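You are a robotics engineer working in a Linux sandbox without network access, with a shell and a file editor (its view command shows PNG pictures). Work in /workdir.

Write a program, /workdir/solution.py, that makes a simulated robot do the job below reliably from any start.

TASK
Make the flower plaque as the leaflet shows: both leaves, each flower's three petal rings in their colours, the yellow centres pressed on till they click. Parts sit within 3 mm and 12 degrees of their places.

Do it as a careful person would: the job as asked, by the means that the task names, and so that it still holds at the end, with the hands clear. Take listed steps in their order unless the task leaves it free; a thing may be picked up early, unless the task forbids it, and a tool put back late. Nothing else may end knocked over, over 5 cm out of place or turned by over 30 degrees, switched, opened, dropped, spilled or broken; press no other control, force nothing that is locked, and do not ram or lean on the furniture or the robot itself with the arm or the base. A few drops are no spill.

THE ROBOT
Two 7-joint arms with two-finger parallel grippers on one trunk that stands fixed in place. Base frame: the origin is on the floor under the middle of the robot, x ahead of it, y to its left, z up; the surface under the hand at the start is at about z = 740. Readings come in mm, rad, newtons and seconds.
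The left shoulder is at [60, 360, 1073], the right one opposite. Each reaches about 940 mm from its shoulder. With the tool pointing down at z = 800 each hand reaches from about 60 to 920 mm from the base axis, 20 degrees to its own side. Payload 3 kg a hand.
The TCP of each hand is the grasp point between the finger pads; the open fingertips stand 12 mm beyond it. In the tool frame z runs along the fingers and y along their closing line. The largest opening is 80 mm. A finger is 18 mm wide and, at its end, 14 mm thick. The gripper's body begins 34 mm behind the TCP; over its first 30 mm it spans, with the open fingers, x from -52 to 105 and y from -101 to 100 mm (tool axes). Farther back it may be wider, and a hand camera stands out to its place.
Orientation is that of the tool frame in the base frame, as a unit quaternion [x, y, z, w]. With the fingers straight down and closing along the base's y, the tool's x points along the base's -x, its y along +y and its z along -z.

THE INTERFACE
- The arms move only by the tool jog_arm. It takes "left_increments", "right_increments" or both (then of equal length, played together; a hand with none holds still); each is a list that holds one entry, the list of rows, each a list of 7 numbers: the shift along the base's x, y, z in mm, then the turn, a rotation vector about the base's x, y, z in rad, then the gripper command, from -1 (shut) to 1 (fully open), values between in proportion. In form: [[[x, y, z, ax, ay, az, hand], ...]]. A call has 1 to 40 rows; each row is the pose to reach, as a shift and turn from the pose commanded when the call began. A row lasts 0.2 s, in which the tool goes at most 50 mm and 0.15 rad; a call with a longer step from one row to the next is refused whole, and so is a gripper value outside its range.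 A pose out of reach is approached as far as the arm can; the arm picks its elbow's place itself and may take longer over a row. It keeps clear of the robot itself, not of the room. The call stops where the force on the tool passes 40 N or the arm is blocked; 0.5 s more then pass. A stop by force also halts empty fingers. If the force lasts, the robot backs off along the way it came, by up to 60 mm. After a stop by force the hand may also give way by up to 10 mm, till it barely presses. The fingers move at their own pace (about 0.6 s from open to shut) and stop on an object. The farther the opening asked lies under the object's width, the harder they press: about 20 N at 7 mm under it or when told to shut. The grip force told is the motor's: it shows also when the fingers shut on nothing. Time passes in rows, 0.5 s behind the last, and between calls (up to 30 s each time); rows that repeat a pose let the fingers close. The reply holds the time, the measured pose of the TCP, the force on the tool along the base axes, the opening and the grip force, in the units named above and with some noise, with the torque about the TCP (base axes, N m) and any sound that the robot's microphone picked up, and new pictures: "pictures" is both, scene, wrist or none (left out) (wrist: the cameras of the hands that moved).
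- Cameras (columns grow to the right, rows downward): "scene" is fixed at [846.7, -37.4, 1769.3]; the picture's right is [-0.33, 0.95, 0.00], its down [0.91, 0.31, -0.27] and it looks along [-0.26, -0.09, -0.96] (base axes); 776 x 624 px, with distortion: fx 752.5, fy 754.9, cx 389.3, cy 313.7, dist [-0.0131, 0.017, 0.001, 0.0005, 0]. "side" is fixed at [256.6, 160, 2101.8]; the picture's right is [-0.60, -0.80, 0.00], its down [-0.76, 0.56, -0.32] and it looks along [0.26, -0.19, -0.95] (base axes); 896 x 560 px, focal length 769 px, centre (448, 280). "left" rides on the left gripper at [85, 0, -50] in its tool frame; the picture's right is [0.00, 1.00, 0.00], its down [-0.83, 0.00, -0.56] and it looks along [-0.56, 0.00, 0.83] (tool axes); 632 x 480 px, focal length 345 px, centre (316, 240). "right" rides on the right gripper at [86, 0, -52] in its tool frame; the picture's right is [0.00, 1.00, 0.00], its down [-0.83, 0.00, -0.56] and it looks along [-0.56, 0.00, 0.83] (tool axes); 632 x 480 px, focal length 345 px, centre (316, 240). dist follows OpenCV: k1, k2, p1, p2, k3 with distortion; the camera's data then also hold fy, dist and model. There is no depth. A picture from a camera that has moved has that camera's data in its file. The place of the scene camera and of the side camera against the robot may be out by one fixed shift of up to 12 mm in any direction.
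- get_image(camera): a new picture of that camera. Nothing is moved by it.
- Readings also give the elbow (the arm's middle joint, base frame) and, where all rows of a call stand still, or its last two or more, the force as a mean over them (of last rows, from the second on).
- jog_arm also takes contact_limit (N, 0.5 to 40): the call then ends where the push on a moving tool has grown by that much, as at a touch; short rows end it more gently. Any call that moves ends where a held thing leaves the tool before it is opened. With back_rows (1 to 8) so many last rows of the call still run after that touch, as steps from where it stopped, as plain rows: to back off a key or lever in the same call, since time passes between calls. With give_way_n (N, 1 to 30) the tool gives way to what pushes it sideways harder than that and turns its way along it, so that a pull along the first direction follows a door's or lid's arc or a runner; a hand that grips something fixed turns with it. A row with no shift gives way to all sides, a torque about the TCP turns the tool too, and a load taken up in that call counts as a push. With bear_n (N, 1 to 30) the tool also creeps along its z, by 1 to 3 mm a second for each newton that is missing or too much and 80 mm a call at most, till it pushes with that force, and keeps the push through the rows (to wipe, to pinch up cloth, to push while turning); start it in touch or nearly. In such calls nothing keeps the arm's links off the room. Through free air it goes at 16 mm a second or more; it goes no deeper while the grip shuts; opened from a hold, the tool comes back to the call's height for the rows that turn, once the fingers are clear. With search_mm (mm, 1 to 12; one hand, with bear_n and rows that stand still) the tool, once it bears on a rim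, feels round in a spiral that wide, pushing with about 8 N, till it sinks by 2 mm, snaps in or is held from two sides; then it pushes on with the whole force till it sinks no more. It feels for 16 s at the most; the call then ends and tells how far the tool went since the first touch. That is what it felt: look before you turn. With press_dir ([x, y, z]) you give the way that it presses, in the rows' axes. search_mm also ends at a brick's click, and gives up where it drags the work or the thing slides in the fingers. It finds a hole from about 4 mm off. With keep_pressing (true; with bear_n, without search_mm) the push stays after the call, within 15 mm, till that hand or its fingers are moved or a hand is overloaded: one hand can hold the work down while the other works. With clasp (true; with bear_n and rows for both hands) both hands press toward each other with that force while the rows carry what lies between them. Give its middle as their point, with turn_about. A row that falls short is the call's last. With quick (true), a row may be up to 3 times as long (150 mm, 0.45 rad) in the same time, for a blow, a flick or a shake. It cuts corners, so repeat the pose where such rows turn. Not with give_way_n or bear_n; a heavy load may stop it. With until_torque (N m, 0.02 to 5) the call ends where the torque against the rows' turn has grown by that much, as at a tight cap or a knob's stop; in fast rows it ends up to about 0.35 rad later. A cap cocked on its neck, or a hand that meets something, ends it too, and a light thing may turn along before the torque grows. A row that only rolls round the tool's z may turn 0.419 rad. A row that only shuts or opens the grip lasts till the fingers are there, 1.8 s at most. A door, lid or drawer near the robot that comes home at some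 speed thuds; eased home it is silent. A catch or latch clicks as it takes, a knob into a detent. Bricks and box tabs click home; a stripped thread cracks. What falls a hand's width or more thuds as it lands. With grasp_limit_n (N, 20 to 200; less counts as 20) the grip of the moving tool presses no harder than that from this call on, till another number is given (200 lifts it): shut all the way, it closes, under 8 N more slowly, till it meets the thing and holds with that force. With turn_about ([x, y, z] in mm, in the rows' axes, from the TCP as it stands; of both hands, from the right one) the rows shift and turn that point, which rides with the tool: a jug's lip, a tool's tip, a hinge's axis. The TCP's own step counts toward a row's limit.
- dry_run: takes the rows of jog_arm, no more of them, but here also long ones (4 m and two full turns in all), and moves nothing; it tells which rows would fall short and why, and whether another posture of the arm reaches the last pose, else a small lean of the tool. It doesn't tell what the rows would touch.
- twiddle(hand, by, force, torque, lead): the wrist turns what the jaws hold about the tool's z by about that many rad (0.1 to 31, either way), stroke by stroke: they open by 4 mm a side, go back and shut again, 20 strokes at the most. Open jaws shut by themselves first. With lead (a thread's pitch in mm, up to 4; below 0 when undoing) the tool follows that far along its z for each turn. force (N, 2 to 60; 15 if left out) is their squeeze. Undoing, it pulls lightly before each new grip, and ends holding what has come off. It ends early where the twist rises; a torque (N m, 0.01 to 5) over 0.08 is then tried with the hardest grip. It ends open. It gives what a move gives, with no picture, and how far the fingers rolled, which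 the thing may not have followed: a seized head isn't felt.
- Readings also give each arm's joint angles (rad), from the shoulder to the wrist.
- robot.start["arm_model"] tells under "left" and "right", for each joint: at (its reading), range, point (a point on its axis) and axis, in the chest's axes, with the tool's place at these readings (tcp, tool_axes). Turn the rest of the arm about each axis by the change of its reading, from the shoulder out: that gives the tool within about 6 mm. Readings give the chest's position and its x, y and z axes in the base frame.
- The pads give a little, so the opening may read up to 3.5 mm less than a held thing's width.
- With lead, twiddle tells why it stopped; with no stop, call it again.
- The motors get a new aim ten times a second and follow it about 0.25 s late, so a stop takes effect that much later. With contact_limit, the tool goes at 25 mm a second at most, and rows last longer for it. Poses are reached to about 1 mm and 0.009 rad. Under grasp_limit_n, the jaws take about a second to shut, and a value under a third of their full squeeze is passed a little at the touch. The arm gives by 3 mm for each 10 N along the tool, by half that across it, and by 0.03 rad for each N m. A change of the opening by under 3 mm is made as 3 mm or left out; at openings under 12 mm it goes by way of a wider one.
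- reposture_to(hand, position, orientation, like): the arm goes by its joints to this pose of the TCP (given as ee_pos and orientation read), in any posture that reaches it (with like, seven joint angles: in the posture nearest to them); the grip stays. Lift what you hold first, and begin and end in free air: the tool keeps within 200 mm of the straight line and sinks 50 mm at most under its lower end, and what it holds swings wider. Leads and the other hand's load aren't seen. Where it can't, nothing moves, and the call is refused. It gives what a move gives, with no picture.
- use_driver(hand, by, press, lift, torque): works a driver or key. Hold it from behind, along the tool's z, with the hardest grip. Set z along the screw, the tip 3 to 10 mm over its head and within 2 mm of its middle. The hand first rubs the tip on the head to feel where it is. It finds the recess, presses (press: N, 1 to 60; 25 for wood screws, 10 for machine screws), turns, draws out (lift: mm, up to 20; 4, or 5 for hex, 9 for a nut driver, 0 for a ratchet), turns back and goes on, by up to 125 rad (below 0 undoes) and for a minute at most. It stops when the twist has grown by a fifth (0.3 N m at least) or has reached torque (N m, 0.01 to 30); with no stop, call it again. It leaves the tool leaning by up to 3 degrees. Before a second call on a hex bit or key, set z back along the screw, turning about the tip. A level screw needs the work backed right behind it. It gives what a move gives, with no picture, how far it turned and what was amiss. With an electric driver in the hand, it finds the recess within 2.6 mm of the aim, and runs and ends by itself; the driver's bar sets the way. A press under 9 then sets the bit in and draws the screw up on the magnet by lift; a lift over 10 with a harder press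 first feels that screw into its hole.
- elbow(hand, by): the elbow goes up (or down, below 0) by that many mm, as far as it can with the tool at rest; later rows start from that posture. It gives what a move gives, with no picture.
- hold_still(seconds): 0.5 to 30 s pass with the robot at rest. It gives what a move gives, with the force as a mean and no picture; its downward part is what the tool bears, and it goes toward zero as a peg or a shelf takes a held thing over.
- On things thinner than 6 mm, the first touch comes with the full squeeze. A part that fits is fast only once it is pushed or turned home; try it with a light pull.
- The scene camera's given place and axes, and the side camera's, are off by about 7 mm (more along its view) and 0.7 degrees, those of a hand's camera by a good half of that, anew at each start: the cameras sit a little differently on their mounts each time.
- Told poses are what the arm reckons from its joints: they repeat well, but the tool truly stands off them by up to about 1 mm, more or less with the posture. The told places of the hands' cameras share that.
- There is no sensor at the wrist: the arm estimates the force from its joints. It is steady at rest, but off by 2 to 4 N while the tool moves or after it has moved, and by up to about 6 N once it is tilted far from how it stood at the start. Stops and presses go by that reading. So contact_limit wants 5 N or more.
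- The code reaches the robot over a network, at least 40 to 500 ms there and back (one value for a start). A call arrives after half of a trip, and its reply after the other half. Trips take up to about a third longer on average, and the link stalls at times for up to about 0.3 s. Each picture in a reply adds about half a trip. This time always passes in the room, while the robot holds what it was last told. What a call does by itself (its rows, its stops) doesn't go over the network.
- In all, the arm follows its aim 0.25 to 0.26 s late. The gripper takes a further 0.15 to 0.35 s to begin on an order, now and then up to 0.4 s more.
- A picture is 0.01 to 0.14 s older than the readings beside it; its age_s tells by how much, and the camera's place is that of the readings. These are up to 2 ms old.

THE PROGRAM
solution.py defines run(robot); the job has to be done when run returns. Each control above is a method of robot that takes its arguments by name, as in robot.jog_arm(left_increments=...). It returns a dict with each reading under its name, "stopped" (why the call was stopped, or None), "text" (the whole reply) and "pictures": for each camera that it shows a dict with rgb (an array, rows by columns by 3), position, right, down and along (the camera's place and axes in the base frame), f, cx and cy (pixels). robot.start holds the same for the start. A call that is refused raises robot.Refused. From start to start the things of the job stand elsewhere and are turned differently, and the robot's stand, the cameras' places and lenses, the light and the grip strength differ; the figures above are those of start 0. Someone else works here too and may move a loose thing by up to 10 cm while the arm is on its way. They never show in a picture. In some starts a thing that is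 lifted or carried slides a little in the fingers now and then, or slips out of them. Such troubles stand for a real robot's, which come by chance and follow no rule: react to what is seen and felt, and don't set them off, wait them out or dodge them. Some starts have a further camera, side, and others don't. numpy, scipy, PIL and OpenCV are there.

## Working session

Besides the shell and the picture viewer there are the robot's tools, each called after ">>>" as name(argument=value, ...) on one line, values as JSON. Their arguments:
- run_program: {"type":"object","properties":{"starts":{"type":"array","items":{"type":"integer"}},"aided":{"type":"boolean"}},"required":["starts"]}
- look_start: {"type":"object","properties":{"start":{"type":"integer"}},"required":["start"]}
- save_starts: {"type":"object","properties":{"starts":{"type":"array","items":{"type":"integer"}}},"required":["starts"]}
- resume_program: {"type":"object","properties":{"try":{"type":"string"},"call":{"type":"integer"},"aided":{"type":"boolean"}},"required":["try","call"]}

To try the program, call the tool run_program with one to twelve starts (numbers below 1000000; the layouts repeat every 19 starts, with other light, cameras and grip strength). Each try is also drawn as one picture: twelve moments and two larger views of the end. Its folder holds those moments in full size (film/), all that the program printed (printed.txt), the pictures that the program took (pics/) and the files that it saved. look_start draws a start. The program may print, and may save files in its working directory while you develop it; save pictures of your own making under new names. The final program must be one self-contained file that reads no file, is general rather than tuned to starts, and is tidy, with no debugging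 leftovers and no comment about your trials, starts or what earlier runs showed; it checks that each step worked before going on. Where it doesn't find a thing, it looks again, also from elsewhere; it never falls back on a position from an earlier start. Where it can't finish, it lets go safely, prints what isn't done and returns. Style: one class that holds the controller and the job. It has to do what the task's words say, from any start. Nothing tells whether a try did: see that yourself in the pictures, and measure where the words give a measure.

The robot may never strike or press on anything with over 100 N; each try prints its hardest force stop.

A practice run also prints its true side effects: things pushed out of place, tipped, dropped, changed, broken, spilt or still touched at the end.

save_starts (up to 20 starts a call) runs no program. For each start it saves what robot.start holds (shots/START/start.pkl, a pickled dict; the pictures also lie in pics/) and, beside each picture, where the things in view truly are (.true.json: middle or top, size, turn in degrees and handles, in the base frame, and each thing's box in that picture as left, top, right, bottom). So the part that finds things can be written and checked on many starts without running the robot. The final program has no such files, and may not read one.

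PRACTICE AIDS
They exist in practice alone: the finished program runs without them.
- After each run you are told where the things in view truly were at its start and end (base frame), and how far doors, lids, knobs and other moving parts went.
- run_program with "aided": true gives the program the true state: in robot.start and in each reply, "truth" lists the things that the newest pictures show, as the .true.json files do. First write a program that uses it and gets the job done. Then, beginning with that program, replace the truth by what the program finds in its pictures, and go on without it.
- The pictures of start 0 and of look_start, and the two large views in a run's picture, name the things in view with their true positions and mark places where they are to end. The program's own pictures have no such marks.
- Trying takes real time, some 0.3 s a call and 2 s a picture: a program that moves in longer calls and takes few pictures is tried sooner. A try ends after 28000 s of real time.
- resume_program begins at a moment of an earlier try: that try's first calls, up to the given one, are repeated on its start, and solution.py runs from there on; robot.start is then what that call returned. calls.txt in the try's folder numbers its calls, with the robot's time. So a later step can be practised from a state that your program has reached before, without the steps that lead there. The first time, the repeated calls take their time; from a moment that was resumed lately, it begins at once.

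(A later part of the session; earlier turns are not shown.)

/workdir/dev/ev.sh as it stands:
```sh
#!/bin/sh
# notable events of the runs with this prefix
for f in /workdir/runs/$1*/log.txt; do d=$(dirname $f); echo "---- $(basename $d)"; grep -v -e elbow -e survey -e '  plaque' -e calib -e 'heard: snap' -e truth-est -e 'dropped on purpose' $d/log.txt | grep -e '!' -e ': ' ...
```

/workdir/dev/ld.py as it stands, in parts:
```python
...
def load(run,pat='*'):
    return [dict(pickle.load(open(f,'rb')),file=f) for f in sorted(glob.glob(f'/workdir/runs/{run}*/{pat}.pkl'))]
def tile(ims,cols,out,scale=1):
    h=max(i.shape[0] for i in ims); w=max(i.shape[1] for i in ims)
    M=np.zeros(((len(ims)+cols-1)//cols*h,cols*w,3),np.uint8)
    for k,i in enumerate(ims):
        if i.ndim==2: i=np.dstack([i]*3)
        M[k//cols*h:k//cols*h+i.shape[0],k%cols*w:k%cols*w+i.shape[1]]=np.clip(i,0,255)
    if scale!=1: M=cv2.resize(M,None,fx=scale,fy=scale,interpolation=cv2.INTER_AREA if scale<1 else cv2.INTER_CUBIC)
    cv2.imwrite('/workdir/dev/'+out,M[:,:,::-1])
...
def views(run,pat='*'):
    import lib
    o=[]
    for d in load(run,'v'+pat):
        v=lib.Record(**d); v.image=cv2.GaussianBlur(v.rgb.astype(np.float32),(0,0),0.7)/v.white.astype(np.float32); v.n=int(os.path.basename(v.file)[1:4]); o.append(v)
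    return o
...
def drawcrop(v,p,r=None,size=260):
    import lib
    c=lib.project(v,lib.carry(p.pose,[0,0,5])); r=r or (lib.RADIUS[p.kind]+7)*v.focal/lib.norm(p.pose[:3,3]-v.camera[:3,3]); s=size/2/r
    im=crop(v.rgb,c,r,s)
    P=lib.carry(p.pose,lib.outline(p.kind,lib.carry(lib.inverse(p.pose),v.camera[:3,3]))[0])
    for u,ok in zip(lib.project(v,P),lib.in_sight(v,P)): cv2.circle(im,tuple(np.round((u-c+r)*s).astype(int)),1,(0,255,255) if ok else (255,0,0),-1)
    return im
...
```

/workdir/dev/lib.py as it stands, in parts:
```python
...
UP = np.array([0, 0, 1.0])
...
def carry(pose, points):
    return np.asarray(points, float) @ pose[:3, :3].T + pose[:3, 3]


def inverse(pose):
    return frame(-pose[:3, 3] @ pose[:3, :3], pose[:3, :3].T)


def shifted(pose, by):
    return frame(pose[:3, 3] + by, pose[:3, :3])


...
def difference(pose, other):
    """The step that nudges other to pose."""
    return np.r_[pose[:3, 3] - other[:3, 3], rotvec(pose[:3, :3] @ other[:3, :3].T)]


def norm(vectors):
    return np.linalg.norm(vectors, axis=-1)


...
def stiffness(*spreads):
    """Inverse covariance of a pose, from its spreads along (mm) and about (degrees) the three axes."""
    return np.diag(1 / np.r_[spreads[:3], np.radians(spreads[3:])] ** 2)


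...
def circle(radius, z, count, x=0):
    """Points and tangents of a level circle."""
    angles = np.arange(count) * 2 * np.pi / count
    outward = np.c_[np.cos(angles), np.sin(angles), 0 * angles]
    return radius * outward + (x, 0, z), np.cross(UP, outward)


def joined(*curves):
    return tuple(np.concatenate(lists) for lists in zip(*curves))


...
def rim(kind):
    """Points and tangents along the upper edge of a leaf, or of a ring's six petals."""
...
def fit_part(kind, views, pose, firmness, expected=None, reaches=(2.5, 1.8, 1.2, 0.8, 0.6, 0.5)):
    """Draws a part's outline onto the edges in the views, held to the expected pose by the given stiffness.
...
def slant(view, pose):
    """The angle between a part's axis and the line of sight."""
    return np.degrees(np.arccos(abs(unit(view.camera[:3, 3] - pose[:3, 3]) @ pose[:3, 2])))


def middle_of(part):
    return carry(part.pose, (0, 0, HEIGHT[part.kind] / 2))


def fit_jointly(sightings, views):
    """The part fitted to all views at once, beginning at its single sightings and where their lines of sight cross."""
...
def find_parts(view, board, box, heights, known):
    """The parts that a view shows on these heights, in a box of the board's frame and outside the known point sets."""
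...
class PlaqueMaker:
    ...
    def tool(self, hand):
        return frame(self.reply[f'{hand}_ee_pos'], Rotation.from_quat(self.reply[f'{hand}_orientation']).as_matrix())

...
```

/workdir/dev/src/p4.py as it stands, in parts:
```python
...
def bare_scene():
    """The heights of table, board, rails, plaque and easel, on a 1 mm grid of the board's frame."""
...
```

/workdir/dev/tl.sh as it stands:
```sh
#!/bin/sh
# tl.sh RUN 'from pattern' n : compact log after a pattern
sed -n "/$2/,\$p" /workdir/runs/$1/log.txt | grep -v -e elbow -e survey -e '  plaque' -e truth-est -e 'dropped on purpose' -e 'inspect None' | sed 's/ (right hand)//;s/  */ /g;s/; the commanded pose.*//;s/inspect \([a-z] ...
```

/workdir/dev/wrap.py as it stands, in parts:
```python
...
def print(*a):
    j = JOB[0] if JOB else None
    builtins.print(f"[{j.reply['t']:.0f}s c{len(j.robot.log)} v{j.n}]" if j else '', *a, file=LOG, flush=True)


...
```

>>> run_program(starts=[100,101,102,103,104,105,106,107,108,109], aided=true)

```text
start 100: the program ran to its end; ended at 716 s after 296 calls; force stops 0; side effects: none; picture: runs/017_start100/film.png
truly, at the start (base frame, mm): die-cut leaf middle [718.0, -125.0, 757.0], turned -87.0 degrees; die-cut leaf middle [718.0, -235.0, 757.0], turned -94.0 degrees; large pink petal ring middle [678.0, -506.0, 750.0], turned -118.0 degrees; large cream petal ring middle [516.0, 145.0, 752.0], turned -8.0 degrees; large purple petal ring middle [683.0, 26.0, 754.0], turned 129.0 degrees; medium cream petal ring middle [695.0, 138.0, 753.0], turned -126.0 degrees; medium purple petal ring middle [480.0, -174.0, 751.0], turned 146.0 degrees; medium pink petal ring middle [473.0, -508.0, 746.0], turned -61.0 degrees; small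 purple petal ring middle [755.0, -379.0, 752.0], turned -164.0 degrees; small pink petal ring middle [586.0, -4.0, 752.0], turned 110.0 degrees; small cream petal ring middle [516.0, -429.0, 752.0], turned -18.0 degrees; flower centre middle [502.0, -226.0, 755.0], turned 105.0 degrees; flower centre middle [524.0, 84.0, 755.0], turned 140.0 degrees; flower centre middle [464.0, -136.0, 747.0], turned -147.0 degrees; tag-shaped plaque middle [613.0, -180.0, 765.0], turned -90.0 degrees; flower project board middle [625.0, -180.0, 748.0], turned -90.0 degrees
truly, at the end (base frame, mm): die-cut leaf middle [582.0, -195.0, 761.0], turned 98.0 degrees; die-cut leaf middle [645.0, -126.0, 761.0], turned 74.0 degrees; large pink petal ring middle [601.0, -114.0, 766.0], turned -91.0 degrees; large cream petal ring middle [632.0, -186.0, 766.0], turned -19.0 degrees; large purple petal ring middle [599.0, -260.0, 766.0], turned 111.0 degrees; medium cream petal ring middle [600.0, -114.0, 770.0], turned -121.0 degrees; medium purple petal ring middle [632.0, -186.0, 770.0], turned -170.0 degrees; medium pink petal ring middle [599.0, -259.0, 770.0], turned 21.0 degrees; small purple petal ring middle [600.0, -114.0, 774.0], turned -150.0 degrees; small pink petal ring middle [632.0, -186.0, 774.0], turned 100.0 degrees; small cream petal ring middle [599.0, -260.0, 774.0], turned -8.0 degrees; flower centre middle [601.0, -114.0, 783.0], turned 124.0 degrees; flower centre middle [599.0, -260.0, 783.0], turned 123.0 degrees; flower centre middle [632.0, -186.0, 783.0], turned 167.0 degrees
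steps done 14 real 842 cpu 45

start 101: the program ran to its end; ended at 599 s after 246 calls; force stops 0; side effects: none; picture: runs/017_start101/film.png
truly, at the start (base frame, mm): die-cut leaf middle [768.0, -75.0, 757.0], turned -87.0 degrees; die-cut leaf middle [768.0, -185.0, 757.0], turned -94.0 degrees; large pink petal ring middle [529.0, -296.0, 751.0], turned -49.0 degrees; large cream petal ring middle [542.0, 150.0, 754.0], turned 177.0 degrees; large purple petal ring middle [729.0, 61.0, 754.0], turned 62.0 degrees; medium cream petal ring middle [601.0, 71.0, 753.0], turned 167.0 degrees; medium purple petal ring middle [660.0, -353.0, 753.0], turned 51.0 degrees; medium pink petal ring middle [736.0, -405.0, 753.0], turned -108.0 degrees; small purple petal ring middle [734.0, -339.0, 752.0], turned -143.0 degrees; small pink petal ring middle [554.0, 6.0, 752.0], turned 41.0 degrees; small cream petal ring middle [679.0, -429.0, 752.0], turned -97.0 degrees; flower centre middle [755.0, 124.0, 755.0], turned -47.0 degrees; flower centre middle [639.0, -459.0, 747.0], turned 4.0 degrees; flower centre middle [530.0, -479.0, 747.0], turned -90.0 degrees
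truly, at the end (base frame, mm): die-cut leaf middle [632.0, -145.0, 761.0], turned 98.0 degrees; die-cut leaf middle [695.0, -75.0, 761.0], turned 75.0 degrees; large pink petal ring middle [650.0, -64.0, 766.0], turned -30.0 degrees; large cream petal ring middle [683.0, -135.0, 766.0], turned 162.0 degrees; large purple petal ring middle [650.0, -209.0, 766.0], turned 52.0 degrees; medium cream petal ring middle [650.0, -64.0, 770.0], turned 120.0 degrees; medium purple petal ring middle [683.0, -135.0, 770.0], turned 71.0 degrees; medium pink petal ring middle [650.0, -210.0, 770.0], turned -97.0 degrees; small purple petal ring middle [650.0, -63.0, 774.0], turned -150.0 degrees; small pink petal ring middle [682.0, -135.0, 774.0], turned 41.0 degrees; small cream petal ring middle [650.0, -210.0, 774.0], turned -68.0 degrees; flower centre middle [650.0, -209.0, 783.0], turned -74.0 degrees; flower centre middle [682.0, -135.0, 783.0], turned 35.0 degrees; flower centre middle [650.0, -63.0, 783.0], turned 31.0 degrees
steps done 14 real 753 cpu 38

start 102: the program ran to its end; ended at 759 s after 263 calls; force stops 0; side effects: none; picture: runs/017_start102/film.png
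truly, at the start (base frame, mm): die-cut leaf middle [768.0, -75.0, 757.0], turned -87.0 degrees; die-cut leaf middle [768.0, -185.0, 757.0], turned -94.0 degrees; large pink petal ring middle [562.0, -290.0, 754.0], turned 86.0 degrees; large cream petal ring middle [669.0, 111.0, 754.0], turned 153.0 degrees; large purple petal ring middle [782.0, 79.0, 754.0], turned -98.0 degrees; medium cream petal ring middle [583.0, 162.0, 753.0], turned 152.0 degrees; medium purple petal ring middle [623.0, -426.0, 753.0], turned -90.0 degrees; medium pink petal ring middle [714.0, -406.0, 753.0], turned -146.0 degrees; small purple petal ring middle [775.0, -284.0, 752.0], turned -86.0 degrees; small pink petal ring middle [688.0, 37.0, 752.0], turned 131.0 degrees; small cream petal ring middle [522.0, -137.0, 745.0], turned -80.0 degrees; flower centre middle [580.0, -9.0, 755.0], turned -56.0 degrees; flower centre middle [604.0, -347.0, 755.0], turned 47.0 degrees; flower centre middle [540.0, -3.0, 755.0], turned 65.0 degrees; tag-shaped plaque middle [663.0, -130.0, 765.0], turned -90.0 degrees; flower project board middle [675.0, -130.0, 748.0], turned -90.0 degrees
truly, at the end (base frame, mm): die-cut leaf middle [632.0, -146.0, 761.0], turned 98.0 degrees; die-cut leaf middle [694.0, -76.0, 761.0], turned 75.0 degrees; large pink petal ring middle [649.0, -64.0, 766.0], turned 88.0 degrees; large cream petal ring middle [681.0, -136.0, 766.0], turned -20.0 degrees; large purple petal ring middle [650.0, -210.0, 766.0], turned -128.0 degrees; medium cream petal ring middle [650.0, -64.0, 770.0], turned 119.0 degrees; medium purple petal ring middle [682.0, -136.0, 770.0], turned -49.0 degrees; medium pink petal ring middle [650.0, -210.0, 770.0], turned -98.0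 degrees; small purple petal ring middle [650.0, -64.0, 774.0], turned -90.0 degrees; small pink petal ring middle [681.0, -136.0, 774.0], turned 101.0 degrees; small cream petal ring middle [650.0, -210.0, 774.0], turned -67.0 degrees; flower centre middle [650.0, -210.0, 783.0], turned -74.0 degrees; flower centre middle [650.0, -64.0, 783.0], turned 87.0 degrees; flower centre middle [682.0, -136.0, 783.0], turned 35.0 degrees
steps done 14 real 870 cpu 42

start 103: the program ran to its end; ended at 495 s after 211 calls; force stops 0; side effects: none; picture: runs/017_start103/film.png
truly, at the start (base frame, mm): die-cut leaf middle [768.0, -125.0, 757.0], turned -87.0 degrees; die-cut leaf middle [768.0, -235.0, 757.0], turned -94.0 degrees; large pink petal ring middle [549.0, -185.0, 754.0], turned 69.0 degrees; large cream petal ring middle [556.0, -85.0, 754.0], turned 25.0 degrees; large purple petal ring middle [786.0, 16.0, 754.0], turned -83.0 degrees; medium cream petal ring middle [521.0, 43.0, 746.0], turned -139.0 degrees; medium purple petal ring middle [745.0, -455.0, 753.0], turned 34.0 degrees; medium pink petal ring middle [548.0, -506.0, 750.0], turned 17.0 degrees; small purple petal ring middle [751.0, -388.0, 752.0], turned -87.0 degrees; small pink petal ring middle [612.0, 128.0, 752.0], turned 114.0 degrees; small cream petal ring middle [609.0, -355.0, 752.0], turned -51.0 degrees; flower centre middle [596.0, 15.0, 755.0], turned 139.0 degrees; flower centre middle [557.0, -275.0, 755.0], turned -123.0 degrees; flower centre middle [764.0, -533.0, 747.0], turned 158.0 degrees; tag-shaped plaque middle [663.0, -180.0, 765.0], turned -90.0 degrees; flower project board middle [675.0, -180.0, 748.0], turned -90.0 degrees
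truly, at the end (base frame, mm): die-cut leaf middle [631.0, -195.0, 761.0], turned 98.0 degrees; die-cut leaf middle [694.0, -125.0, 761.0], turned 75.0 degrees; large pink petal ring middle [649.0, -113.0, 766.0], turned 90.0 degrees; large cream petal ring middle [681.0, -186.0, 766.0], turned 41.0 degrees; large purple petal ring middle [650.0, -259.0, 766.0], turned -68.0 degrees; medium cream petal ring middle [649.0, -114.0, 770.0], turned -120.0 degrees; medium purple petal ring middle [680.0, -186.0, 770.0], turned 71.0 degrees; medium pink petal ring middle [649.0, -260.0, 770.0], turned 22.0 degrees; small purple petal ring middle [649.0, -114.0, 774.0], turned -90.0 degrees; small pink petal ring middle [681.0, -186.0, 774.0], turned 101.0 degrees; small cream petal ring middle [649.0, -260.0, 774.0], turned -67.0 degrees; flower centre middle [681.0, -186.0, 783.0], turned 130.0 degrees; flower centre middle [649.0, -114.0, 783.0], turned -103.0 degrees; flower centre middle [649.0, -260.0, 783.0], turned -180.0 degrees
steps done 14 real 607 cpu 36

start 104: the program ran to its end; ended at 724 s after 259 calls; force stops 0; side effects: none; picture: runs/017_start104/film.png
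truly, at the start (base frame, mm): die-cut leaf middle [768.0, -125.0, 757.0], turned -87.0 degrees; die-cut leaf middle [768.0, -235.0, 757.0], turned -94.0 degrees; large pink petal ring middle [556.0, -375.0, 754.0], turned 116.0 degrees; large cream petal ring middle [806.0, 81.0, 754.0], turned 104.0 degrees; large purple petal ring middle [785.0, -26.0, 754.0], turned 63.0 degrees; medium cream petal ring middle [579.0, 119.0, 753.0], turned 119.0 degrees; medium purple petal ring middle [526.0, -207.0, 749.0], turned 175.0 degrees; medium pink petal ring middle [730.0, -434.0, 753.0], turned 80.0 degrees; small purple petal ring middle [820.0, -179.0, 749.0], turned -177.0 degrees; small pink petal ring middle [544.0, 49.0, 752.0], turned -148.0 degrees; small cream petal ring middle [550.0, -458.0, 752.0], turned -149.0 degrees; flower centre middle [548.0, -270.0, 755.0], turned -133.0 degrees; flower centre middle [524.0, -84.0, 747.0], turned -154.0 degrees; flower centre middle [747.0, -484.0, 755.0], turned 25.0 degrees; tag-shaped plaque middle [663.0, -180.0, 765.0], turned -90.0 degrees; flower project board middle [675.0, -180.0, 748.0], turned -90.0 degrees
truly, at the end (base frame, mm): die-cut leaf middle [631.0, -196.0, 761.0], turned 98.0 degrees; die-cut leaf middle [694.0, -126.0, 761.0], turned 75.0 degrees; large pink petal ring middle [650.0, -115.0, 766.0], turned 150.0 degrees; large cream petal ring middle [681.0, -187.0, 766.0], turned 101.0 degrees; large purple petal ring middle [649.0, -261.0, 766.0], turned 52.0 degrees; medium cream petal ring middle [650.0, -114.0, 770.0], turned 60.0 degrees; medium purple petal ring middle [682.0, -186.0, 770.0], turned -169.0 degrees; medium pink petal ring middle [649.0, -260.0, 770.0], turned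 82.0 degrees; small purple petal ring middle [649.0, -114.0, 774.0], turned 150.0 degrees; small pink petal ring middle [681.0, -186.0, 774.0], turned -139.0 degrees; small cream petal ring middle [649.0, -260.0, 774.0], turned -128.0 degrees; flower centre middle [650.0, -114.0, 783.0], turned -114.0 degrees; flower centre middle [681.0, -186.0, 783.0], turned 175.0 degrees; flower centre middle [649.0, -260.0, 783.0], turned 47.0 degrees
steps done 14 real 829 cpu 45

start 105: the program ran to its end; ended at 620 s after 249 calls; force stops 0; side effects: none; picture: runs/017_start105/film.png
truly, at the start (base frame, mm): die-cut leaf middle [768.0, -75.0, 757.0], turned -87.0 degrees; die-cut leaf middle [768.0, -185.0, 757.0], turned -94.0 degrees; large pink petal ring middle [545.0, -307.0, 754.0], turned -144.0 degrees; large cream petal ring middle [745.0, 143.0, 754.0], turned 51.0 degrees; large purple petal ring middle [799.0, 58.0, 754.0], turned 164.0 degrees; medium cream petal ring middle [574.0, 102.0, 753.0], turned -72.0 degrees; medium purple petal ring middle [558.0, -43.0, 753.0], turned -96.0 degrees; medium pink petal ring middle [705.0, -344.0, 753.0], turned 92.0 degrees; small purple petal ring middle [804.0, -281.0, 752.0], turned -168.0 degrees; small pink petal ring middle [704.0, 56.0, 752.0], turned 16.0 degrees; small cream petal ring middle [591.0, -402.0, 752.0], turned -38.0 degrees; flower centre middle [568.0, -199.0, 755.0], turned -178.0 degrees; flower centre middle [553.0, 157.0, 755.0], turned -175.0 degrees; flower centre middle [522.0, -419.0, 747.0], turned -72.0 degrees; tag-shaped plaque middle [663.0, -130.0, 765.0], turned -90.0 degrees; flower project board middle [675.0, -130.0, 748.0], turned -90.0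 degrees
truly, at the end (base frame, mm): die-cut leaf middle [631.0, -146.0, 761.0], turned 98.0 degrees; die-cut leaf middle [694.0, -75.0, 761.0], turned 75.0 degrees; large pink petal ring middle [649.0, -64.0, 766.0], turned -90.0 degrees; large cream petal ring middle [681.0, -136.0, 766.0], turned 41.0 degrees; large purple petal ring middle [650.0, -210.0, 766.0], turned 172.0 degrees; medium cream petal ring middle [649.0, -64.0, 770.0], turned -120.0 degrees; medium purple petal ring middle [682.0, -136.0, 770.0], turned -109.0 degrees; medium pink petal ring middle [649.0, -210.0, 770.0], turned 82.0 degrees; small purple petal ring middle [649.0, -64.0, 774.0], turned -150.0 degrees; small pink petal ring middle [682.0, -136.0, 774.0], turned 41.0 degrees; small cream petal ring middle [650.0, -210.0, 774.0], turned -8.0 degrees; flower centre middle [682.0, -136.0, 783.0], turned -166.0 degrees; flower centre middle [650.0, -210.0, 783.0], turned 167.0 degrees; flower centre middle [649.0, -64.0, 783.0], turned -32.0 degrees
steps done 14 real 746 cpu 42

start 106: the program ran to its end; ended at 571 s after 240 calls; force stops 0; side effects: none; picture: runs/017_start106/film.png
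truly, at the start (base frame, mm): die-cut leaf middle [768.0, -125.0, 757.0], turned -87.0 degrees; die-cut leaf middle [768.0, -235.0, 757.0], turned -94.0 degrees; large pink petal ring middle [541.0, -287.0, 754.0], turned -76.0 degrees; large cream petal ring middle [709.0, 136.0, 754.0], turned -172.0 degrees; large purple petal ring middle [775.0, 16.0, 754.0], turned -29.0 degrees; medium cream petal ring middle [569.0, 131.0, 753.0], turned -42.0 degrees; medium purple petal ring middle [823.0, -464.0, 749.0], turned -170.0 degrees; medium pink petal ring middle [546.0, -368.0, 753.0], turned -133.0 degrees; small purple petal ring middle [760.0, -365.0, 752.0], turned -72.0 degrees; small pink petal ring middle [558.0, -142.0, 752.0], turned 172.0 degrees; small cream petal ring middle [631.0, -372.0, 752.0], turned 95.0 degrees; flower centre middle [584.0, 72.0, 755.0], turned 141.0 degrees; flower centre middle [523.0, -198.0, 747.0], turned -136.0 degrees; flower centre middle [744.0, -431.0, 755.0], turned 79.0 degrees; tag-shaped plaque middle [663.0, -180.0, 765.0], turned -90.0 degrees
truly, at the end (base frame, mm): die-cut leaf middle [632.0, -195.0, 761.0], turned 98.0 degrees; die-cut leaf middle [695.0, -125.0, 761.0], turned 75.0 degrees; large pink petal ring middle [650.0, -113.0, 766.0], turned -30.0 degrees; large cream petal ring middle [682.0, -185.0, 766.0], turned 161.0 degrees; large purple petal ring middle [650.0, -259.0, 766.0], turned -68.0 degrees; medium cream petal ring middle [650.0, -113.0, 770.0], turned -60.0 degrees; medium purple petal ring middle [682.0, -185.0, 770.0], turned -109.0 degrees; medium pink petal ring middle [650.0, -260.0, 770.0], turned -98.0 degrees; small purple petal ring middle [650.0, -113.0, 774.0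], turned -90.0 degrees; small pink petal ring middle [683.0, -185.0, 774.0], turned 161.0 degrees; small cream petal ring middle [650.0, -259.0, 774.0], turned 112.0 degrees; flower centre middle [682.0, -185.0, 783.0], turned 133.0 degrees; flower centre middle [650.0, -113.0, 783.0], turned -137.0 degrees; flower centre middle [650.0, -259.0, 783.0], turned 114.0 degrees
steps done 14 real 715 cpu 41

start 107: the program ran to its end; ended at 625 s after 253 calls; force stops 0; side effects: none; picture: runs/017_start107/film.png
truly, at the start (base frame, mm): die-cut leaf middle [818.0, -175.0, 757.0], turned -87.0 degrees; die-cut leaf middle [818.0, -285.0, 757.0], turned -94.0 degrees; large pink petal ring middle [634.0, -542.0, 754.0], turned -140.0 degrees; large cream petal ring middle [658.0, 50.0, 754.0], turned -100.0 degrees; large purple petal ring middle [826.0, -96.0, 754.0], turned 21.0 degrees; medium cream petal ring middle [738.0, 4.0, 753.0], turned 108.0 degrees; medium purple petal ring middle [575.0, -185.0, 747.0], turned 99.0 degrees; medium pink petal ring middle [749.0, -557.0, 750.0], turned -158.0 degrees; small purple petal ring middle [810.0, -361.0, 752.0], turned 132.0 degrees; small pink petal ring middle [821.0, 21.0, 752.0], turned -64.0 degrees; small cream petal ring middle [698.0, -438.0, 752.0], turned -89.0 degrees; flower centre middle [629.0, -127.0, 755.0], turned -131.0 degrees; flower centre middle [571.0, -448.0, 747.0], turned 76.0 degrees; flower centre middle [785.0, -478.0, 755.0], turned -171.0 degrees; tag-shaped plaque middle [713.0, -230.0, 765.0], turned -90.0 degrees; flower project board middle [725.0, -230.0, 748.0], turned -90.0 degrees
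truly, at the end (base frame, mm): die-cut leaf middle [681.0, -245.0, 761.0], turned 98.0 degrees; die-cut leaf middle [744.0, -175.0, 761.0], turned 75.0 degrees; large pink petal ring middle [699.0, -164.0, 766.0], turned -90.0 degrees; large cream petal ring middle [731.0, -236.0, 766.0], turned -139.0 degrees; large purple petal ring middle [700.0, -310.0, 766.0], turned -8.0 degrees; medium cream petal ring middle [700.0, -164.0, 770.0], turned 60.0 degrees; medium purple petal ring middle [731.0, -236.0, 770.0], turned 131.0 degrees; medium pink petal ring middle [700.0, -310.0, 770.0], turned -158.0 degrees; small purple petal ring middle [699.0, -164.0, 774.0], turned 150.0 degrees; small pink petal ring middle [731.0, -236.0, 774.0], turned -79.0 degrees; small cream petal ring middle [700.0, -310.0, 774.0], turned -68.0 degrees; flower centre middle [732.0, -236.0, 783.0], turned -141.0 degrees; flower centre middle [699.0, -164.0, 783.0], turned 116.0 degrees; flower centre middle [700.0, -310.0, 783.0], turned -149.0 degrees
steps done 14 real 740 cpu 43

start 108: the program ran to its end; ended at 662 s after 245 calls; force stops 0; side effects: none; picture: runs/017_start108/film.png
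truly, at the start (base frame, mm): die-cut leaf middle [768.0, -75.0, 757.0], turned -87.0 degrees; die-cut leaf middle [768.0, -185.0, 757.0], turned -94.0 degrees; large pink petal ring middle [529.0, -299.0, 751.0], turned 138.0 degrees; large cream petal ring middle [749.0, 161.0, 754.0], turned 7.0 degrees; large purple petal ring middle [802.0, 79.0, 754.0], turned -71.0 degrees; medium cream petal ring middle [560.0, 149.0, 753.0], turned 56.0 degrees; medium purple petal ring middle [670.0, -315.0, 753.0], turned -64.0 degrees; medium pink petal ring middle [677.0, -399.0, 753.0], turned -133.0 degrees; small purple petal ring middle [813.0, -334.0, 752.0], turned -151.0 degrees; small pink petal ring middle [628.0, 142.0, 752.0], turned -95.0 degrees; small cream petal ring middle [603.0, -461.0, 746.0], turned -22.0 degrees; flower centre middle [525.0, -14.0, 747.0], turned -170.0 degrees; flower centre middle [559.0, -224.0, 755.0], turned 39.0 degrees; flower centre middle [788.0, -417.0, 755.0], turned -38.0 degrees; tag-shaped plaque middle [663.0, -130.0, 765.0], turned -90.0 degrees; flower project board middle [675.0, -130.0, 748.0], turned -90.0 degrees
truly, at the end (base frame, mm): die-cut leaf middle [630.0, -145.0, 761.0], turned 98.0 degrees; die-cut leaf middle [693.0, -75.0, 761.0], turned 75.0 degrees; large pink petal ring middle [648.0, -63.0, 766.0], turned 150.0 degrees; large cream petal ring middle [680.0, -135.0, 766.0], turned -19.0 degrees; large purple petal ring middle [648.0, -208.0, 766.0], turned -67.0 degrees; medium cream petal ring middle [648.0, -63.0, 770.0], turned 60.0 degrees; medium purple petal ring middle [680.0, -135.0, 770.0], turned -48.0 degrees; medium pink petal ring middle [648.0, -209.0, 770.0], turned -98.0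 degrees; small purple petal ring middle [648.0, -63.0, 774.0], turned -89.0 degrees; small pink petal ring middle [680.0, -134.0, 774.0], turned -138.0 degrees; small cream petal ring middle [649.0, -209.0, 774.0], turned -8.0 degrees; flower centre middle [680.0, -135.0, 783.0], turned -178.0 degrees; flower centre middle [648.0, -63.0, 783.0], turned 39.0 degrees; flower centre middle [648.0, -209.0, 783.0], turned -16.0 degrees
steps done 14 real 763 cpu 40

start 109: the program ran to its end; ended at 625 s after 251 calls; force stops 0; side effects: none; picture: runs/017_start109/film.png
truly, at the start (base frame, mm): die-cut leaf middle [718.0, -75.0, 757.0], turned -87.0 degrees; die-cut leaf middle [718.0, -185.0, 757.0], turned -94.0 degrees; large pink petal ring middle [742.0, -383.0, 754.0], turned -165.0 degrees; large cream petal ring middle [555.0, 145.0, 754.0], turned 35.0 degrees; large purple petal ring middle [733.0, 37.0, 754.0], turned -24.0 degrees; medium cream petal ring middle [769.0, 142.0, 751.0], turned -54.0 degrees; medium purple petal ring middle [563.0, -392.0, 753.0], turned -24.0 degrees; medium pink petal ring middle [484.0, -460.0, 747.0], turned 157.0 degrees; small purple petal ring middle [716.0, -296.0, 752.0], turned -99.0 degrees; small pink petal ring middle [646.0, 83.0, 752.0], turned -144.0 degrees; small cream petal ring middle [678.0, -462.0, 745.0], turned -124.0 degrees; flower centre middle [514.0, -260.0, 755.0], turned -114.0 degrees; flower centre middle [517.0, -105.0, 755.0], turned 22.0 degrees; flower centre middle [507.0, 20.0, 755.0], turned -37.0 degrees; tag-shaped plaque middle [613.0, -130.0, 765.0], turned -90.0 degrees; flower project board middle [625.0, -130.0, 748.0], turned -90.0 degrees
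truly, at the end (base frame, mm): die-cut leaf middle [582.0, -145.0, 761.0], turned 98.0 degrees; die-cut leaf middle [645.0, -75.0, 761.0], turned 75.0 degrees; large pink petal ring middle [600.0, -64.0, 766.0], turned -150.0 degrees; large cream petal ring middle [631.0, -135.0, 766.0], turned 41.0 degrees; large purple petal ring middle [600.0, -210.0, 766.0], turned -8.0 degrees; medium cream petal ring middle [600.0, -64.0, 770.0], turned -60.0 degrees; medium purple petal ring middle [632.0, -136.0, 770.0], turned 11.0 degrees; medium pink petal ring middle [600.0, -210.0, 770.0], turned 142.0 degrees; small purple petal ring middle [600.0, -64.0, 774.0], turned -90.0 degrees; small pink petal ring middle [632.0, -136.0, 774.0], turned -139.0 degrees; small cream petal ring middle [600.0, -209.0, 774.0], turned -128.0 degrees; flower centre middle [600.0, -64.0, 783.0], turned -94.0 degrees; flower centre middle [632.0, -136.0, 783.0], turned 12.0 degrees; flower centre middle [600.0, -210.0, 783.0], turned -56.0 degrees
steps done 14 real 772 cpu 41
```

```bash
cd /workdir/dev; ./ev.sh 017 14 | grep -v 'set down' | cut -c1-140; grep -h 'off its place' /workdir/runs/017*/log.txt | python3 -c "
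import sys,re,numpy as np
R={}
for l in sys.stdin:
    m=re.search(r'\]\s+(.*) off its place \[(.*)\] (\S+) tilt (\S+) m (\S+)',l); k=m[1].split()[1] if m[1].startswith('the') else m[1].split()[0]
    R.setdefault(k,[]).append([np.linalg.norm([float(x) for x in m[2].split()]),abs(float(m[3])),float(m[4]),float(m[5])])
for k,v in R.items(): v=np.array(v); print(k,len(v),v.max(0).round(2),v.min(0)[3])
"
```

```text
---- 017_start100
[500s c195 v74] ! row 3: the held thing left the tool [] [501.9, -225.0, 790.8] [-1.3, -2.2, -1.4] 0.0
[501s c195 v74] centre 1: it is not between the fingers
[616s c247 v87] ! row 5: the held thing left the tool [] [610.7, -11.2, 804.3] [-2.2, -0.1, -0.2] 0.0
[618s c247 v87] centre 2: the right arm was stopped on its way: stopped in row 5: the held thing left the tool
[659s c267 v94] left 1.2 gap 0.0 aim 1.1 0
[697s c287 v99] left 1.2 gap 0.0 aim 1.1 0
[712s c295 v102] The plaque is made.
---- 017_start101
[595s c245 v87] The plaque is made.
---- 017_start102
[235s c74 v34] ! row 10: the held thing left the tool [] [676.6, -48.5, 809.1] [-0.8, 0.6, 1.3] 42.8
[238s c74 v34] the large cream ring: the right arm was stopped on its way: stopped in row 10: the held thing left the tool
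[300s c95 v37] ! turned over right 50.8 in 30
[754s c262 v86] The plaque is made.
---- 017_start103
[491s c210 v79] The plaque is made.
---- 017_start104
[189s c57 v30] the large pink ring: it is no longer where it was
[464s c157 v63] the small purple ring: it is no longer where it was
[720s c258 v93] The plaque is made.
---- 017_start105
[275s c98 v41] the large purple ring: it is no longer where it was
[616s c248 v87] The plaque is made.
---- 017_start106
[410s c162 v64] ! row 3: the held thing left the tool [] [558.2, -141.1, 789.0] [-0.6, 0.1, -1.0] 22.0
[411s c162 v64] the small pink ring: it is not between the fingers
[566s c239 v87] The plaque is made.
---- 017_start107
[129s c35 v23] leaf 1: it sits askew in the fingers
[158s c48 v26] leaf 1: it sits askew in the fingers
[621s c252 v87] The plaque is made.
---- 017_start108
[657s c244 v85] The plaque is made.
---- 017_start109
[268s c99 v44] the medium cream ring: it is no longer where it was
[287s c104 v48] the medium cream ring: it is no longer where it was
[311s c111 v52] the medium cream ring: it is no longer where it was
[621s c250 v95] The plaque is made.
leaf 40 [1.96 0.7  4.4  0.92] 0.81
large 60 [0.84 1.9  1.6  0.96] 0.44
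medium 60 [0.91 1.3  2.5  0.95] 0.54
small 60 [1.11 0.9  1.8  0.96] 0.81
centre 30 [1.96 0.2  1.4  0.97] 0.85
```

```bash
cd /workdir/dev; ./tl.sh 017_start107 '== leaf 1' 26 150; echo; ./tl.sh 017_start109 '== the medium cream' 14 150; echo; ./tl.sh 017_start104 '== the large pink' 7 150;  ./tl.sh 017_start104 '== the small purple' 7 150; ./tl.sh 017_start105 '== the large purple' 7 150; echo; sed -n '/== centre 3/,$p' /workdir/runs/017_start100/log.txt | cut -c1-170 | head -24
```

```text
c26 v20] == leaf 1
c27 v21] leaf [ 817.99 -284.68 756.87] yaw -94.0 tilt 0.0 m 0.95 nv 1
c27 v21] grasp right cost 1.8 True room 6.8 jaws 44 lean 0 rel 0 wrist -145 spare 17
c33 v22] picked 27.0 16.0
c35 v23] hold [-0.04 -0.06 -0.27 0.26 -1.07 0.39] m 0.71 [ 2.12 -0.05 -1.42 0.84 -1.01 0.25] m 0.83 27.0
c35 v23] leaf 1: it sits askew in the fingers
c35 v23] set down at [ 817.94 -284.91 756.57] tilt 0 lean 1
c42 v24] leaf [ 818.23 -283.35 756.87] yaw 90.0 tilt 0.0 m 0.95 nv 1
c42 v24] grasp right cost 0.0 True room 7.0 jaws 44 lean 0 rel 0 wrist 40 spare 38
c47 v25] picked 27.0 16.1
c48 v26] hold [ 0.04 -0.04 -0.26 0.07 -1.85 -0.05] m 0.74 [ 1.84 0.01 -1.55 -0.23 -1.05 0.06] m 0.84 27.0
c48 v26] leaf 1: it sits askew in the fingers
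c48 v26] set down at [ 817.94 -284.91 756.57] tilt 0 lean 1
c55 v27] leaf [ 818.42 -283.61 756.87] yaw 90.3 tilt 0.0 m 0.94 nv 1
c55 v27] grasp right cost 0.0 True room 6.8 jaws 44 lean 0 rel 0 wrist 40 spare 38
c60 v28] picked 27.0 15.4
c61 v29] hold [-0.1 -0.03 -0.17 0.14 -0.23 0.09] m 0.77 [ 1.22 0. -0.55 0.22 -1.16 0.14] m 0.84 27.0
c63 v29] left 1.8 gap 1.8 aim 0 0
c66 v30] leaf 1 off its place [-0.33 -0.07 0.76] -0.4 tilt 0.8 m 0.88 
c66 v30] == leaf 2
c67 v31] leaf [ 818.07 -174.91 756.87] yaw -86.9 tilt 0.0 m 0.93 nv 1
c67 v31] grasp right cost 0.4 True room 6.8 jaws 44 lean 0 rel 0 wrist 34 spare 19
c72 v32] picked 27.0 15.8
c74 v33] hold [-0.23 -0.01 -0.24 0.27 -0.37 0.26] m 0.94 [ 0.22 0.01 -0.65 0.58 -0.02 0.2 ] m 0.96 27.0
c76 v33] left 2.0 gap 2.0 aim 0 0
c79 v34] leaf 2 off its place [ 0.51 0.22 -0.19] -0.0 tilt 0.8 m 0.84 

c92 v40] == the medium cream ring
c98 v43] medium [768.87 142.15 751.79] yaw 13.6 tilt 39.6 m 0.62 nv 3
c98 v43] grasp left cost 7.1 False room 5.1 jaws 57 lean 9 rel 48 wrist 65 spare 72
c99 v44] the medium cream ring: it is no longer where it was
c103 v47] medium [768.94 142.14 751.45] yaw 14.1 tilt 40.3 m 0.62 nv 3
c103 v47] grasp left cost 7.8 False room 4.2 jaws 57 lean 24 rel 64 wrist 65 spare 97
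c104 v48] the medium cream ring: it is no longer where it was
c109 v51] medium [768.93 142.15 751.68] yaw 14.0 tilt 40.1 m 0.64 nv 3
c109 v51] grasp left cost 7.6 False room 2.9 jaws 57 lean 14 rel 48 wrist 51 spare 86
c111 v52] the medium cream ring: it is no longer where it was
c116 v55] medium [768.79 142.13 751.85] yaw 14.0 tilt 40.2 m 0.63 nv 3
c116 v55] grasp left cost 8.7 False room 4.6 jaws 57 lean 24 rel 64 wrist -115 spare 47
c123 v56] picked 41.4 32.3
c123 v56] set down at [593.53 140.43 751.64] tilt 18 lean 46

c53 v28] == the large pink ring
c55 v29] large [ 556.31 -374.95 753.2 ] yaw -3.8 tilt 0.0 m 0.97 nv 1
c55 v29] grasp right cost 0.2 True room 6.4 jaws 68 lean 0 rel 0 wrist -107 spare 55
c57 v30] the large pink ring: it is no longer where it was
c61 v33] large [ 604.98 -442.5 753.2 ] yaw 0.3 tilt 0.0 m 0.96 nv 1
c61 v33] grasp right cost 0.0 True room 6.4 jaws 68 lean 0 rel 0 wrist 24 spare 138
c66 v34] picked 50.8 31.9
c151 v60] == the small purple ring
c155 v62] small [ 820.02 -179.24 748.13] yaw 2.1 tilt 41.0 m 0.91 nv 2
c155 v62] grasp right cost 9.4 False room 3.4 jaws 47 lean 15 rel 56 wrist -57 spare 56
c157 v63] the small purple ring: it is no longer where it was
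c160 v65] small [ 820.12 -179.11 748.25] yaw 2.1 tilt 40.6 m 0.91 nv 2
c160 v65] grasp right cost 10.0 False room 3.3 jaws 47 lean 31 rel 72 wrist 123 spare 39
c165 v66] picked 29.9 26.3
c93 v39] == the large purple ring
c94 v40] large [798.37 57.91 752.78] yaw 43.6 tilt 0.0 m 0.97 nv 1
c94 v40] grasp left cost 4.0 False room 3.2 jaws 68 lean 8 rel 8 wrist 51 spare 28
c98 v41] the large purple ring: it is no longer where it was
c104 v44] large [734.58 113.27 752.78] yaw 43.2 tilt 0.0 m 0.96 nv 1
c104 v44] grasp left cost 3.2 False room 6.4 jaws 68 lean 0 rel 0 wrist -12 spare 81
c111 v45] picked 50.8 37.0

[667s c272 v94] == centre 3
[670s c273 v95]   inspect centre None [522.76  84.64 754.51] yaw 0.0 tilt 0.0 m 0.92 nv 1
[670s c273 v95]   grasp right cost 0.0 direct True room 6.5 jaws 30 lean 0 rel 0 wrist -44 spare 118
[679s c278 v96]   picked 13.2 33.1
[684s c279 v97]   hold [-0.19  0.07 -0.11  0.54  0.34  0.02] m 0.93 [-0.35  0.04  0.04  0.77  0.69 -0.09] m 0.94 13.2
[684s c279 v97]   plaque [ 0.    0.02  0.05  0.   -0.01 -0.08]
[684s c279 v97]   truth-est (tool axes) [-0.41 -0.56 -0.69] 0
[686s c281 v97]     ! row 5 (right hand): contact [] [598.4, -258.9, 798.0] [-2.2, -2.2, -0.5] 13.2
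[688s c281 v97]   left 5.3 gap 0.0 aim 0 0
[689s c282 v98]   hold [-0.07  0.   -0.01 -0.11  0.13  0.01] m 0.92 [-0.42  0.02  0.3  -0.15  0.35  0.02] m 0.93 13.2
[689s c282 v98]   plaque [ 0.14  0.03 -0.11  0.07  0.01  0.03]
[689s c282 v98]   truth-est (tool axes) [-0.83 -1.12 -0.79] 1
[690s c284 v98]     ! row 5 (right hand): contact [] [598.9, -259.2, 798.6] [-1.3, -2.1, -0.5] 13.2
[692s c284 v98]   left 5.9 gap 0.0 aim 0 0
[694s c285 v99]   hold [-0.02  0.01  0.03 -0.05  0.13  0.01] m 0.93 [-0.41  0.03  0.39 -0.04  0.45  0.01] m 0.94 13.2
[694s c285 v99]   plaque [-0.07  0.2   0.12  0.07 -0.03  0.03]
[694s c285 v99]   truth-est (tool axes) [-0.72 -0.89 -0.3 ] 0
[697s c287 v99]   left 1.2 gap 0.0 aim 1.1 0
[697s c288 v99]     ! row 9 (right hand): contact ['heard: snap'] [597.9, -259.3, 792.8] [-2.0, -0.2, 1.0] 13.2
[712s c295 v102]   leaf 1 off its place [0.13 0.75 0.25] -0.4 tilt 4.2 m 0.85 
[712s c295 v102]   leaf 2 off its place [ 0.54 -0.34  1.21] 0.0 tilt 1.7 m 0.91 
[712s c295 v102]   the large pink ring off its place [ 0.31  0.27 -0.41] 0.0 tilt 0.3 m 0.56 
[712s c295 v102]   the large cream ring off its place [ 0.29  0.1  -0.26] 0.2 tilt 0.7 m 0.48 
[712s c295 v102]   the large purple ring off its place [-0.06  0.12 -0.15] -0.0 tilt 0.7 m 0.55 
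```

```bash
cd /workdir/dev; cat > q.py <<'E'
from ld import *; import lib; from lib import *
ims=[]
for run,name,nss in (('017_start109','medium cream',[(40,41,42,43),(44,45,46,47),(48,49,50,51),(52,53,54,55)]),('017_start104','small purple',[(60,61,62),(63,64,65)])):
  for ns in nss:
    vs=[views(run,'%03d*'%n)[0] for n in ns]; pv=vs.pop()
    t=[t for t in vs[0].truth if name in t['name']][0]
    S=[]
    for v in vs:
        S+=[p for p in find_parts(v,v.board,(carry(inverse(v.board),t['centre'])[:2],(110,110)),bare_scene(),[]) if norm(middle_of(p)-t['centre'])<15][:1]
    b=fit_jointly(S,vs)
    f=lambda pose: fit_part(b.kind,[pv],pose,stiffness(*[0.15]*3,*[0.5]*3),reaches=(1.8,1.2,0.8,0.5))
    now=f(b.pose); print(ns,len(S),'joint %.2f'%b.match,'pick %.2f shown %.2f slant %.0f'%(now.match,now.shown,slant(pv,b.pose)),'elsewhere',[round(f(shifted(b.pose,d)).match,2) for d in ((5,0,0),(0,5,0),(-30,0,0),(0,-20,0))])
    ims.append(drawcrop(pv,now))
tile(ims,6,'a.png')
E
python3 q.py; grep -h -A2 '  hold' /workdir/runs/01[1357]*/log.txt | python3 -c "
import sys,re,numpy as np
L=sys.stdin.read().split('\n')
for k,l in enumerate(L):
    m=re.search(r'hold \[(.*?)\] m (\S+) \[(.*?)\] m (\S+) (\S+)',l)
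    if m and (float(m[4])>float(m[2])+0.09 or float(m[2])<0.6):
        t=re.search(r'axes\) (.*)',' '.join(L[k+1:k+3])); print(m[5],'firm',m[2],'slid',m[4],np.round([float(x) for x in m[3].split()],1),t[1][:26] if t else '')
" | sort -n | head -50
```

```text
(40, 41, 42, 43) 1 joint 0.62 pick 0.34 shown 1.00 slant 79 elsewhere [np.float64(0.19), np.float64(0.31), np.float64(0.03), np.float64(0.13)]
(44, 45, 46, 47) 1 joint 0.62 pick 0.36 shown 1.00 slant 85 elsewhere [np.float64(0.2), np.float64(0.29), np.float64(0.03), np.float64(0.25)]
(48, 49, 50, 51) 1 joint 0.64 pick 0.33 shown 1.00 slant 80 elsewhere [np.float64(0.19), np.float64(0.24), np.float64(0.02), np.float64(0.15)]
(52, 53, 54, 55) 1 joint 0.62 pick 0.92 shown 1.00 slant 24 elsewhere [np.float64(0.15), np.float64(0.16), np.float64(0.08), np.float64(0.13)]
(60, 61, 62) 2 joint 0.91 pick 0.33 shown 1.00 slant 89 elsewhere [np.float64(0.35), np.float64(0.32), np.float64(0.09), np.float64(0.2)]
(63, 64, 65) 2 joint 0.91 pick 0.87 shown 1.00 slant 31 elsewhere [np.float64(0.25), np.float64(0.21), np.float64(0.08), np.float64(0.17)]
13.4 firm 0.64 slid 0.91 [ 1.7 -0.1 -1.1  1.5  6.5  0.5] [ 0.4  -0.11 -0.65] 7
26.5 firm 0.69 slid 0.85 [ 0.4  0.  -2.  -0.2  0.9 -0.6] [0.24 0.   0.72] 6
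26.9 firm 0.78 slid 0.89 [-0.1  0.2 -1.2 -1.1  0.2 -0.2] [-1.23 -0.71  0.26] 1
26.9 firm 0.79 slid 0.89 [ 0.1  0.1 -0.9  0.3 -0.1 -0.1] [-1.59 -0.91 -0.69] 1
27.0 firm 0.71 slid 0.83 [ 2.1 -0.  -1.4  0.8 -1.   0.2] [-2.17 -0.44  0.4 ] 1
27.0 firm 0.74 slid 0.84 [ 1.8  0.  -1.6 -0.2 -1.   0.1] [-1.69 -0.57  0.65] 1
27.2 firm 0.41 slid 0.85 [ 0.7  0.  -1.  -1.1 -7.4  0.4] [-0.42 -0.15  0.63] 7
27.2 firm 0.42 slid 0.89 [-2.9  0.1 -0.9 -0.6  0.6 -0.1] [0.39 0.19 0.53] 1
27.2 firm 0.43 slid 0.83 [ 0.9  0.1 -1.  -0.4 -6.7 -0. ] [-1.22 -0.17  0.62] 6
27.2 firm 0.63 slid 0.78 [ 0.2 -0.  -1.3  5.1  1.3 -0.2] [-0.31 -0.12 -0.2 ] 2
27.2 firm 0.63 slid 0.90 [-2.7  0.1 -0.6 -0.   0.6  0. ] [-0.63 -0.02  0.42] 0
27.2 firm 0.72 slid 0.93 [ 2.6  0.2 -0.4  0.2 -0.6  0.1] [-1.08 -0.29 -0.36] 1
27.2 firm 0.74 slid 0.87 [ 0.6  0.1 -1.1  0.2  0.2  0. ] [ 0.02 -0.95  0.12] 0
27.2 firm 0.78 slid 0.88 [-0.4  0.1 -1.1 -0.2  0.2 -0.2] [-0.   -0.35 -0.01] 0
27.3 firm 0.36 slid 0.86 [ 0.6  0.5 -3.1  0.5  0.5  7.3] [-2.38  0.73  2.77] 2
27.3 firm 0.75 slid 0.86 [ 2.4  0.1 -1.   0.4 -1.7  0.3] [-2.81  0.42  0.74] 0
27.3 firm 0.75 slid 0.88 [ 0.3  0.  -1.4 -0.   0.6 -0.2] [-1.03  0.17  0.44] 1
30.0 firm 0.77 slid 0.89 [ 0.4  0.2 -0.8 -0.8  0.3  0. ] [-0.07  0.05  0.92] 1
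30.8 firm 0.76 slid 0.86 [ 0.3 -0.1 -1.6  2.1  0.  -0. ] [ 0.26  0.17 -0.3 ] 3
39.4 firm 0.46 slid 0.91 [ 0.4 -0.6  1.8  6.2  0.1 -0.5] [ 0.56 -1.54 -0.09] 6
50.2 firm 0.44 slid 0.64 [-2.6 -0.2 -3.1 -1.7  1.5 10. ] [-6.34  0.05  4.12] 1
50.2 firm 0.74 slid 0.93 [-7.  -0.8  4.1  4.8 -2.8  7.8] [-0.05  0.11  0.27] 5
```

View /workdir/dev/a.png

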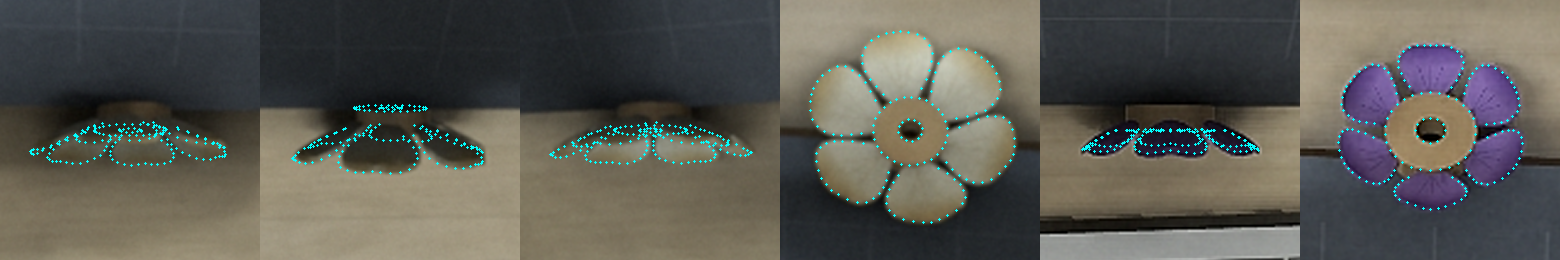

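```bash
cd /workdir/dev; cat > q.py <<'E'
from ld import *; import lib; from lib import *
old=lib.outline
def new(kind,eye):
    if kind!='leaf': return old(kind,eye)
    p,t=rim(kind); out=np.cross(UP,t); out*=np.sign((out*p).sum(1))[:,None]
    p=p-UP*DEP*(((eye-p)*out).sum(1)>0)[:,None]
    return joined((p,t),*[circle(2.1,2,8,x) for x in (-13,13)])
V=[]
for f in sorted(glob.glob('/workdir/runs/01[57]*/v0[23]*_insert.pkl')):
    v=Record(**pickle.load(open(f,'rb')))
    if v.held and v.held['kind']=='leaf':
        v.image=cv2.GaussianBlur(v.rgb.astype(np.float32),(0,0),0.7)/v.white.astype(np.float32); v.f=f; V.append(v)
print(len(V))
for DEP in 0,1,2:
    lib.outline=new; R=[]
    for v in V:
        e=v.tool@v.held['pose']; axes=np.kron(np.eye(2),v.tool[:3,:3])
        firm,slack=(axes@stiffness(*s)@axes.T for s in ((0.4,0.3,0.3,1.5,1,3),(5,0.3,5,3,15,10)))
        a=fit_part('leaf',[v],e,firm,reaches=(1.2,.8,.6,.5)); b=fit_part('leaf',[v],e,slack,e)
        d=difference(inverse(v.tool)@b.pose,v.held['pose']); R.append([a.match,b.match,d[0],d[2],np.degrees(d[4]),v.held['pose'][0,0]])
    R=np.array(R)
    for s in -1,1: r=R[R[:,5]*s>0.5]; print(DEP,s,len(r),'median',np.median(r,0)[:5],'p10/90',np.percentile(r[:,2],[10,90]),np.percentile(r[:,3],[10,90]),np.percentile(r[:,0],10))
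lib.outline=old
tile([drawcrop(v,Record(kind='leaf',pose=v.tool@v.held['pose']),size=400) for v in V if 'start107' in v.f or 'start101' in v.f][:6],3,'a.png')
E
python3 q.py
```

```text
29
0 -1 17 median [ 0.791  0.837  1.459 -0.851 -1.078] p10/90 [0.528 2.054] [-1.43  -0.217] 0.7375677243204
0 1 12 median [ 0.917  0.937  0.139 -0.632 -0.079] p10/90 [-0.149  0.329] [-0.803 -0.192] 0.8958639936360496
1 -1 17 median [ 0.859  0.894  0.94  -0.845 -0.236] p10/90 [0.379 1.362] [-1.4   -0.216] 0.8280035702386809
1 1 12 median [ 0.901  0.901 -0.36  -0.372 -0.267] p10/90 [-0.698 -0.008] [-0.499  0.233] 0.8768240322738081
2 -1 17 median [ 0.92   0.936  0.05  -0.556  0.08 ] p10/90 [-0.572  0.482] [-0.996  0.161] 0.9038283061045633
2 1 12 median [ 0.866  0.873 -1.171  0.097 -0.263] p10/90 [-1.524 -0.066] [-0.363  0.624] 0.8315713590806662
```

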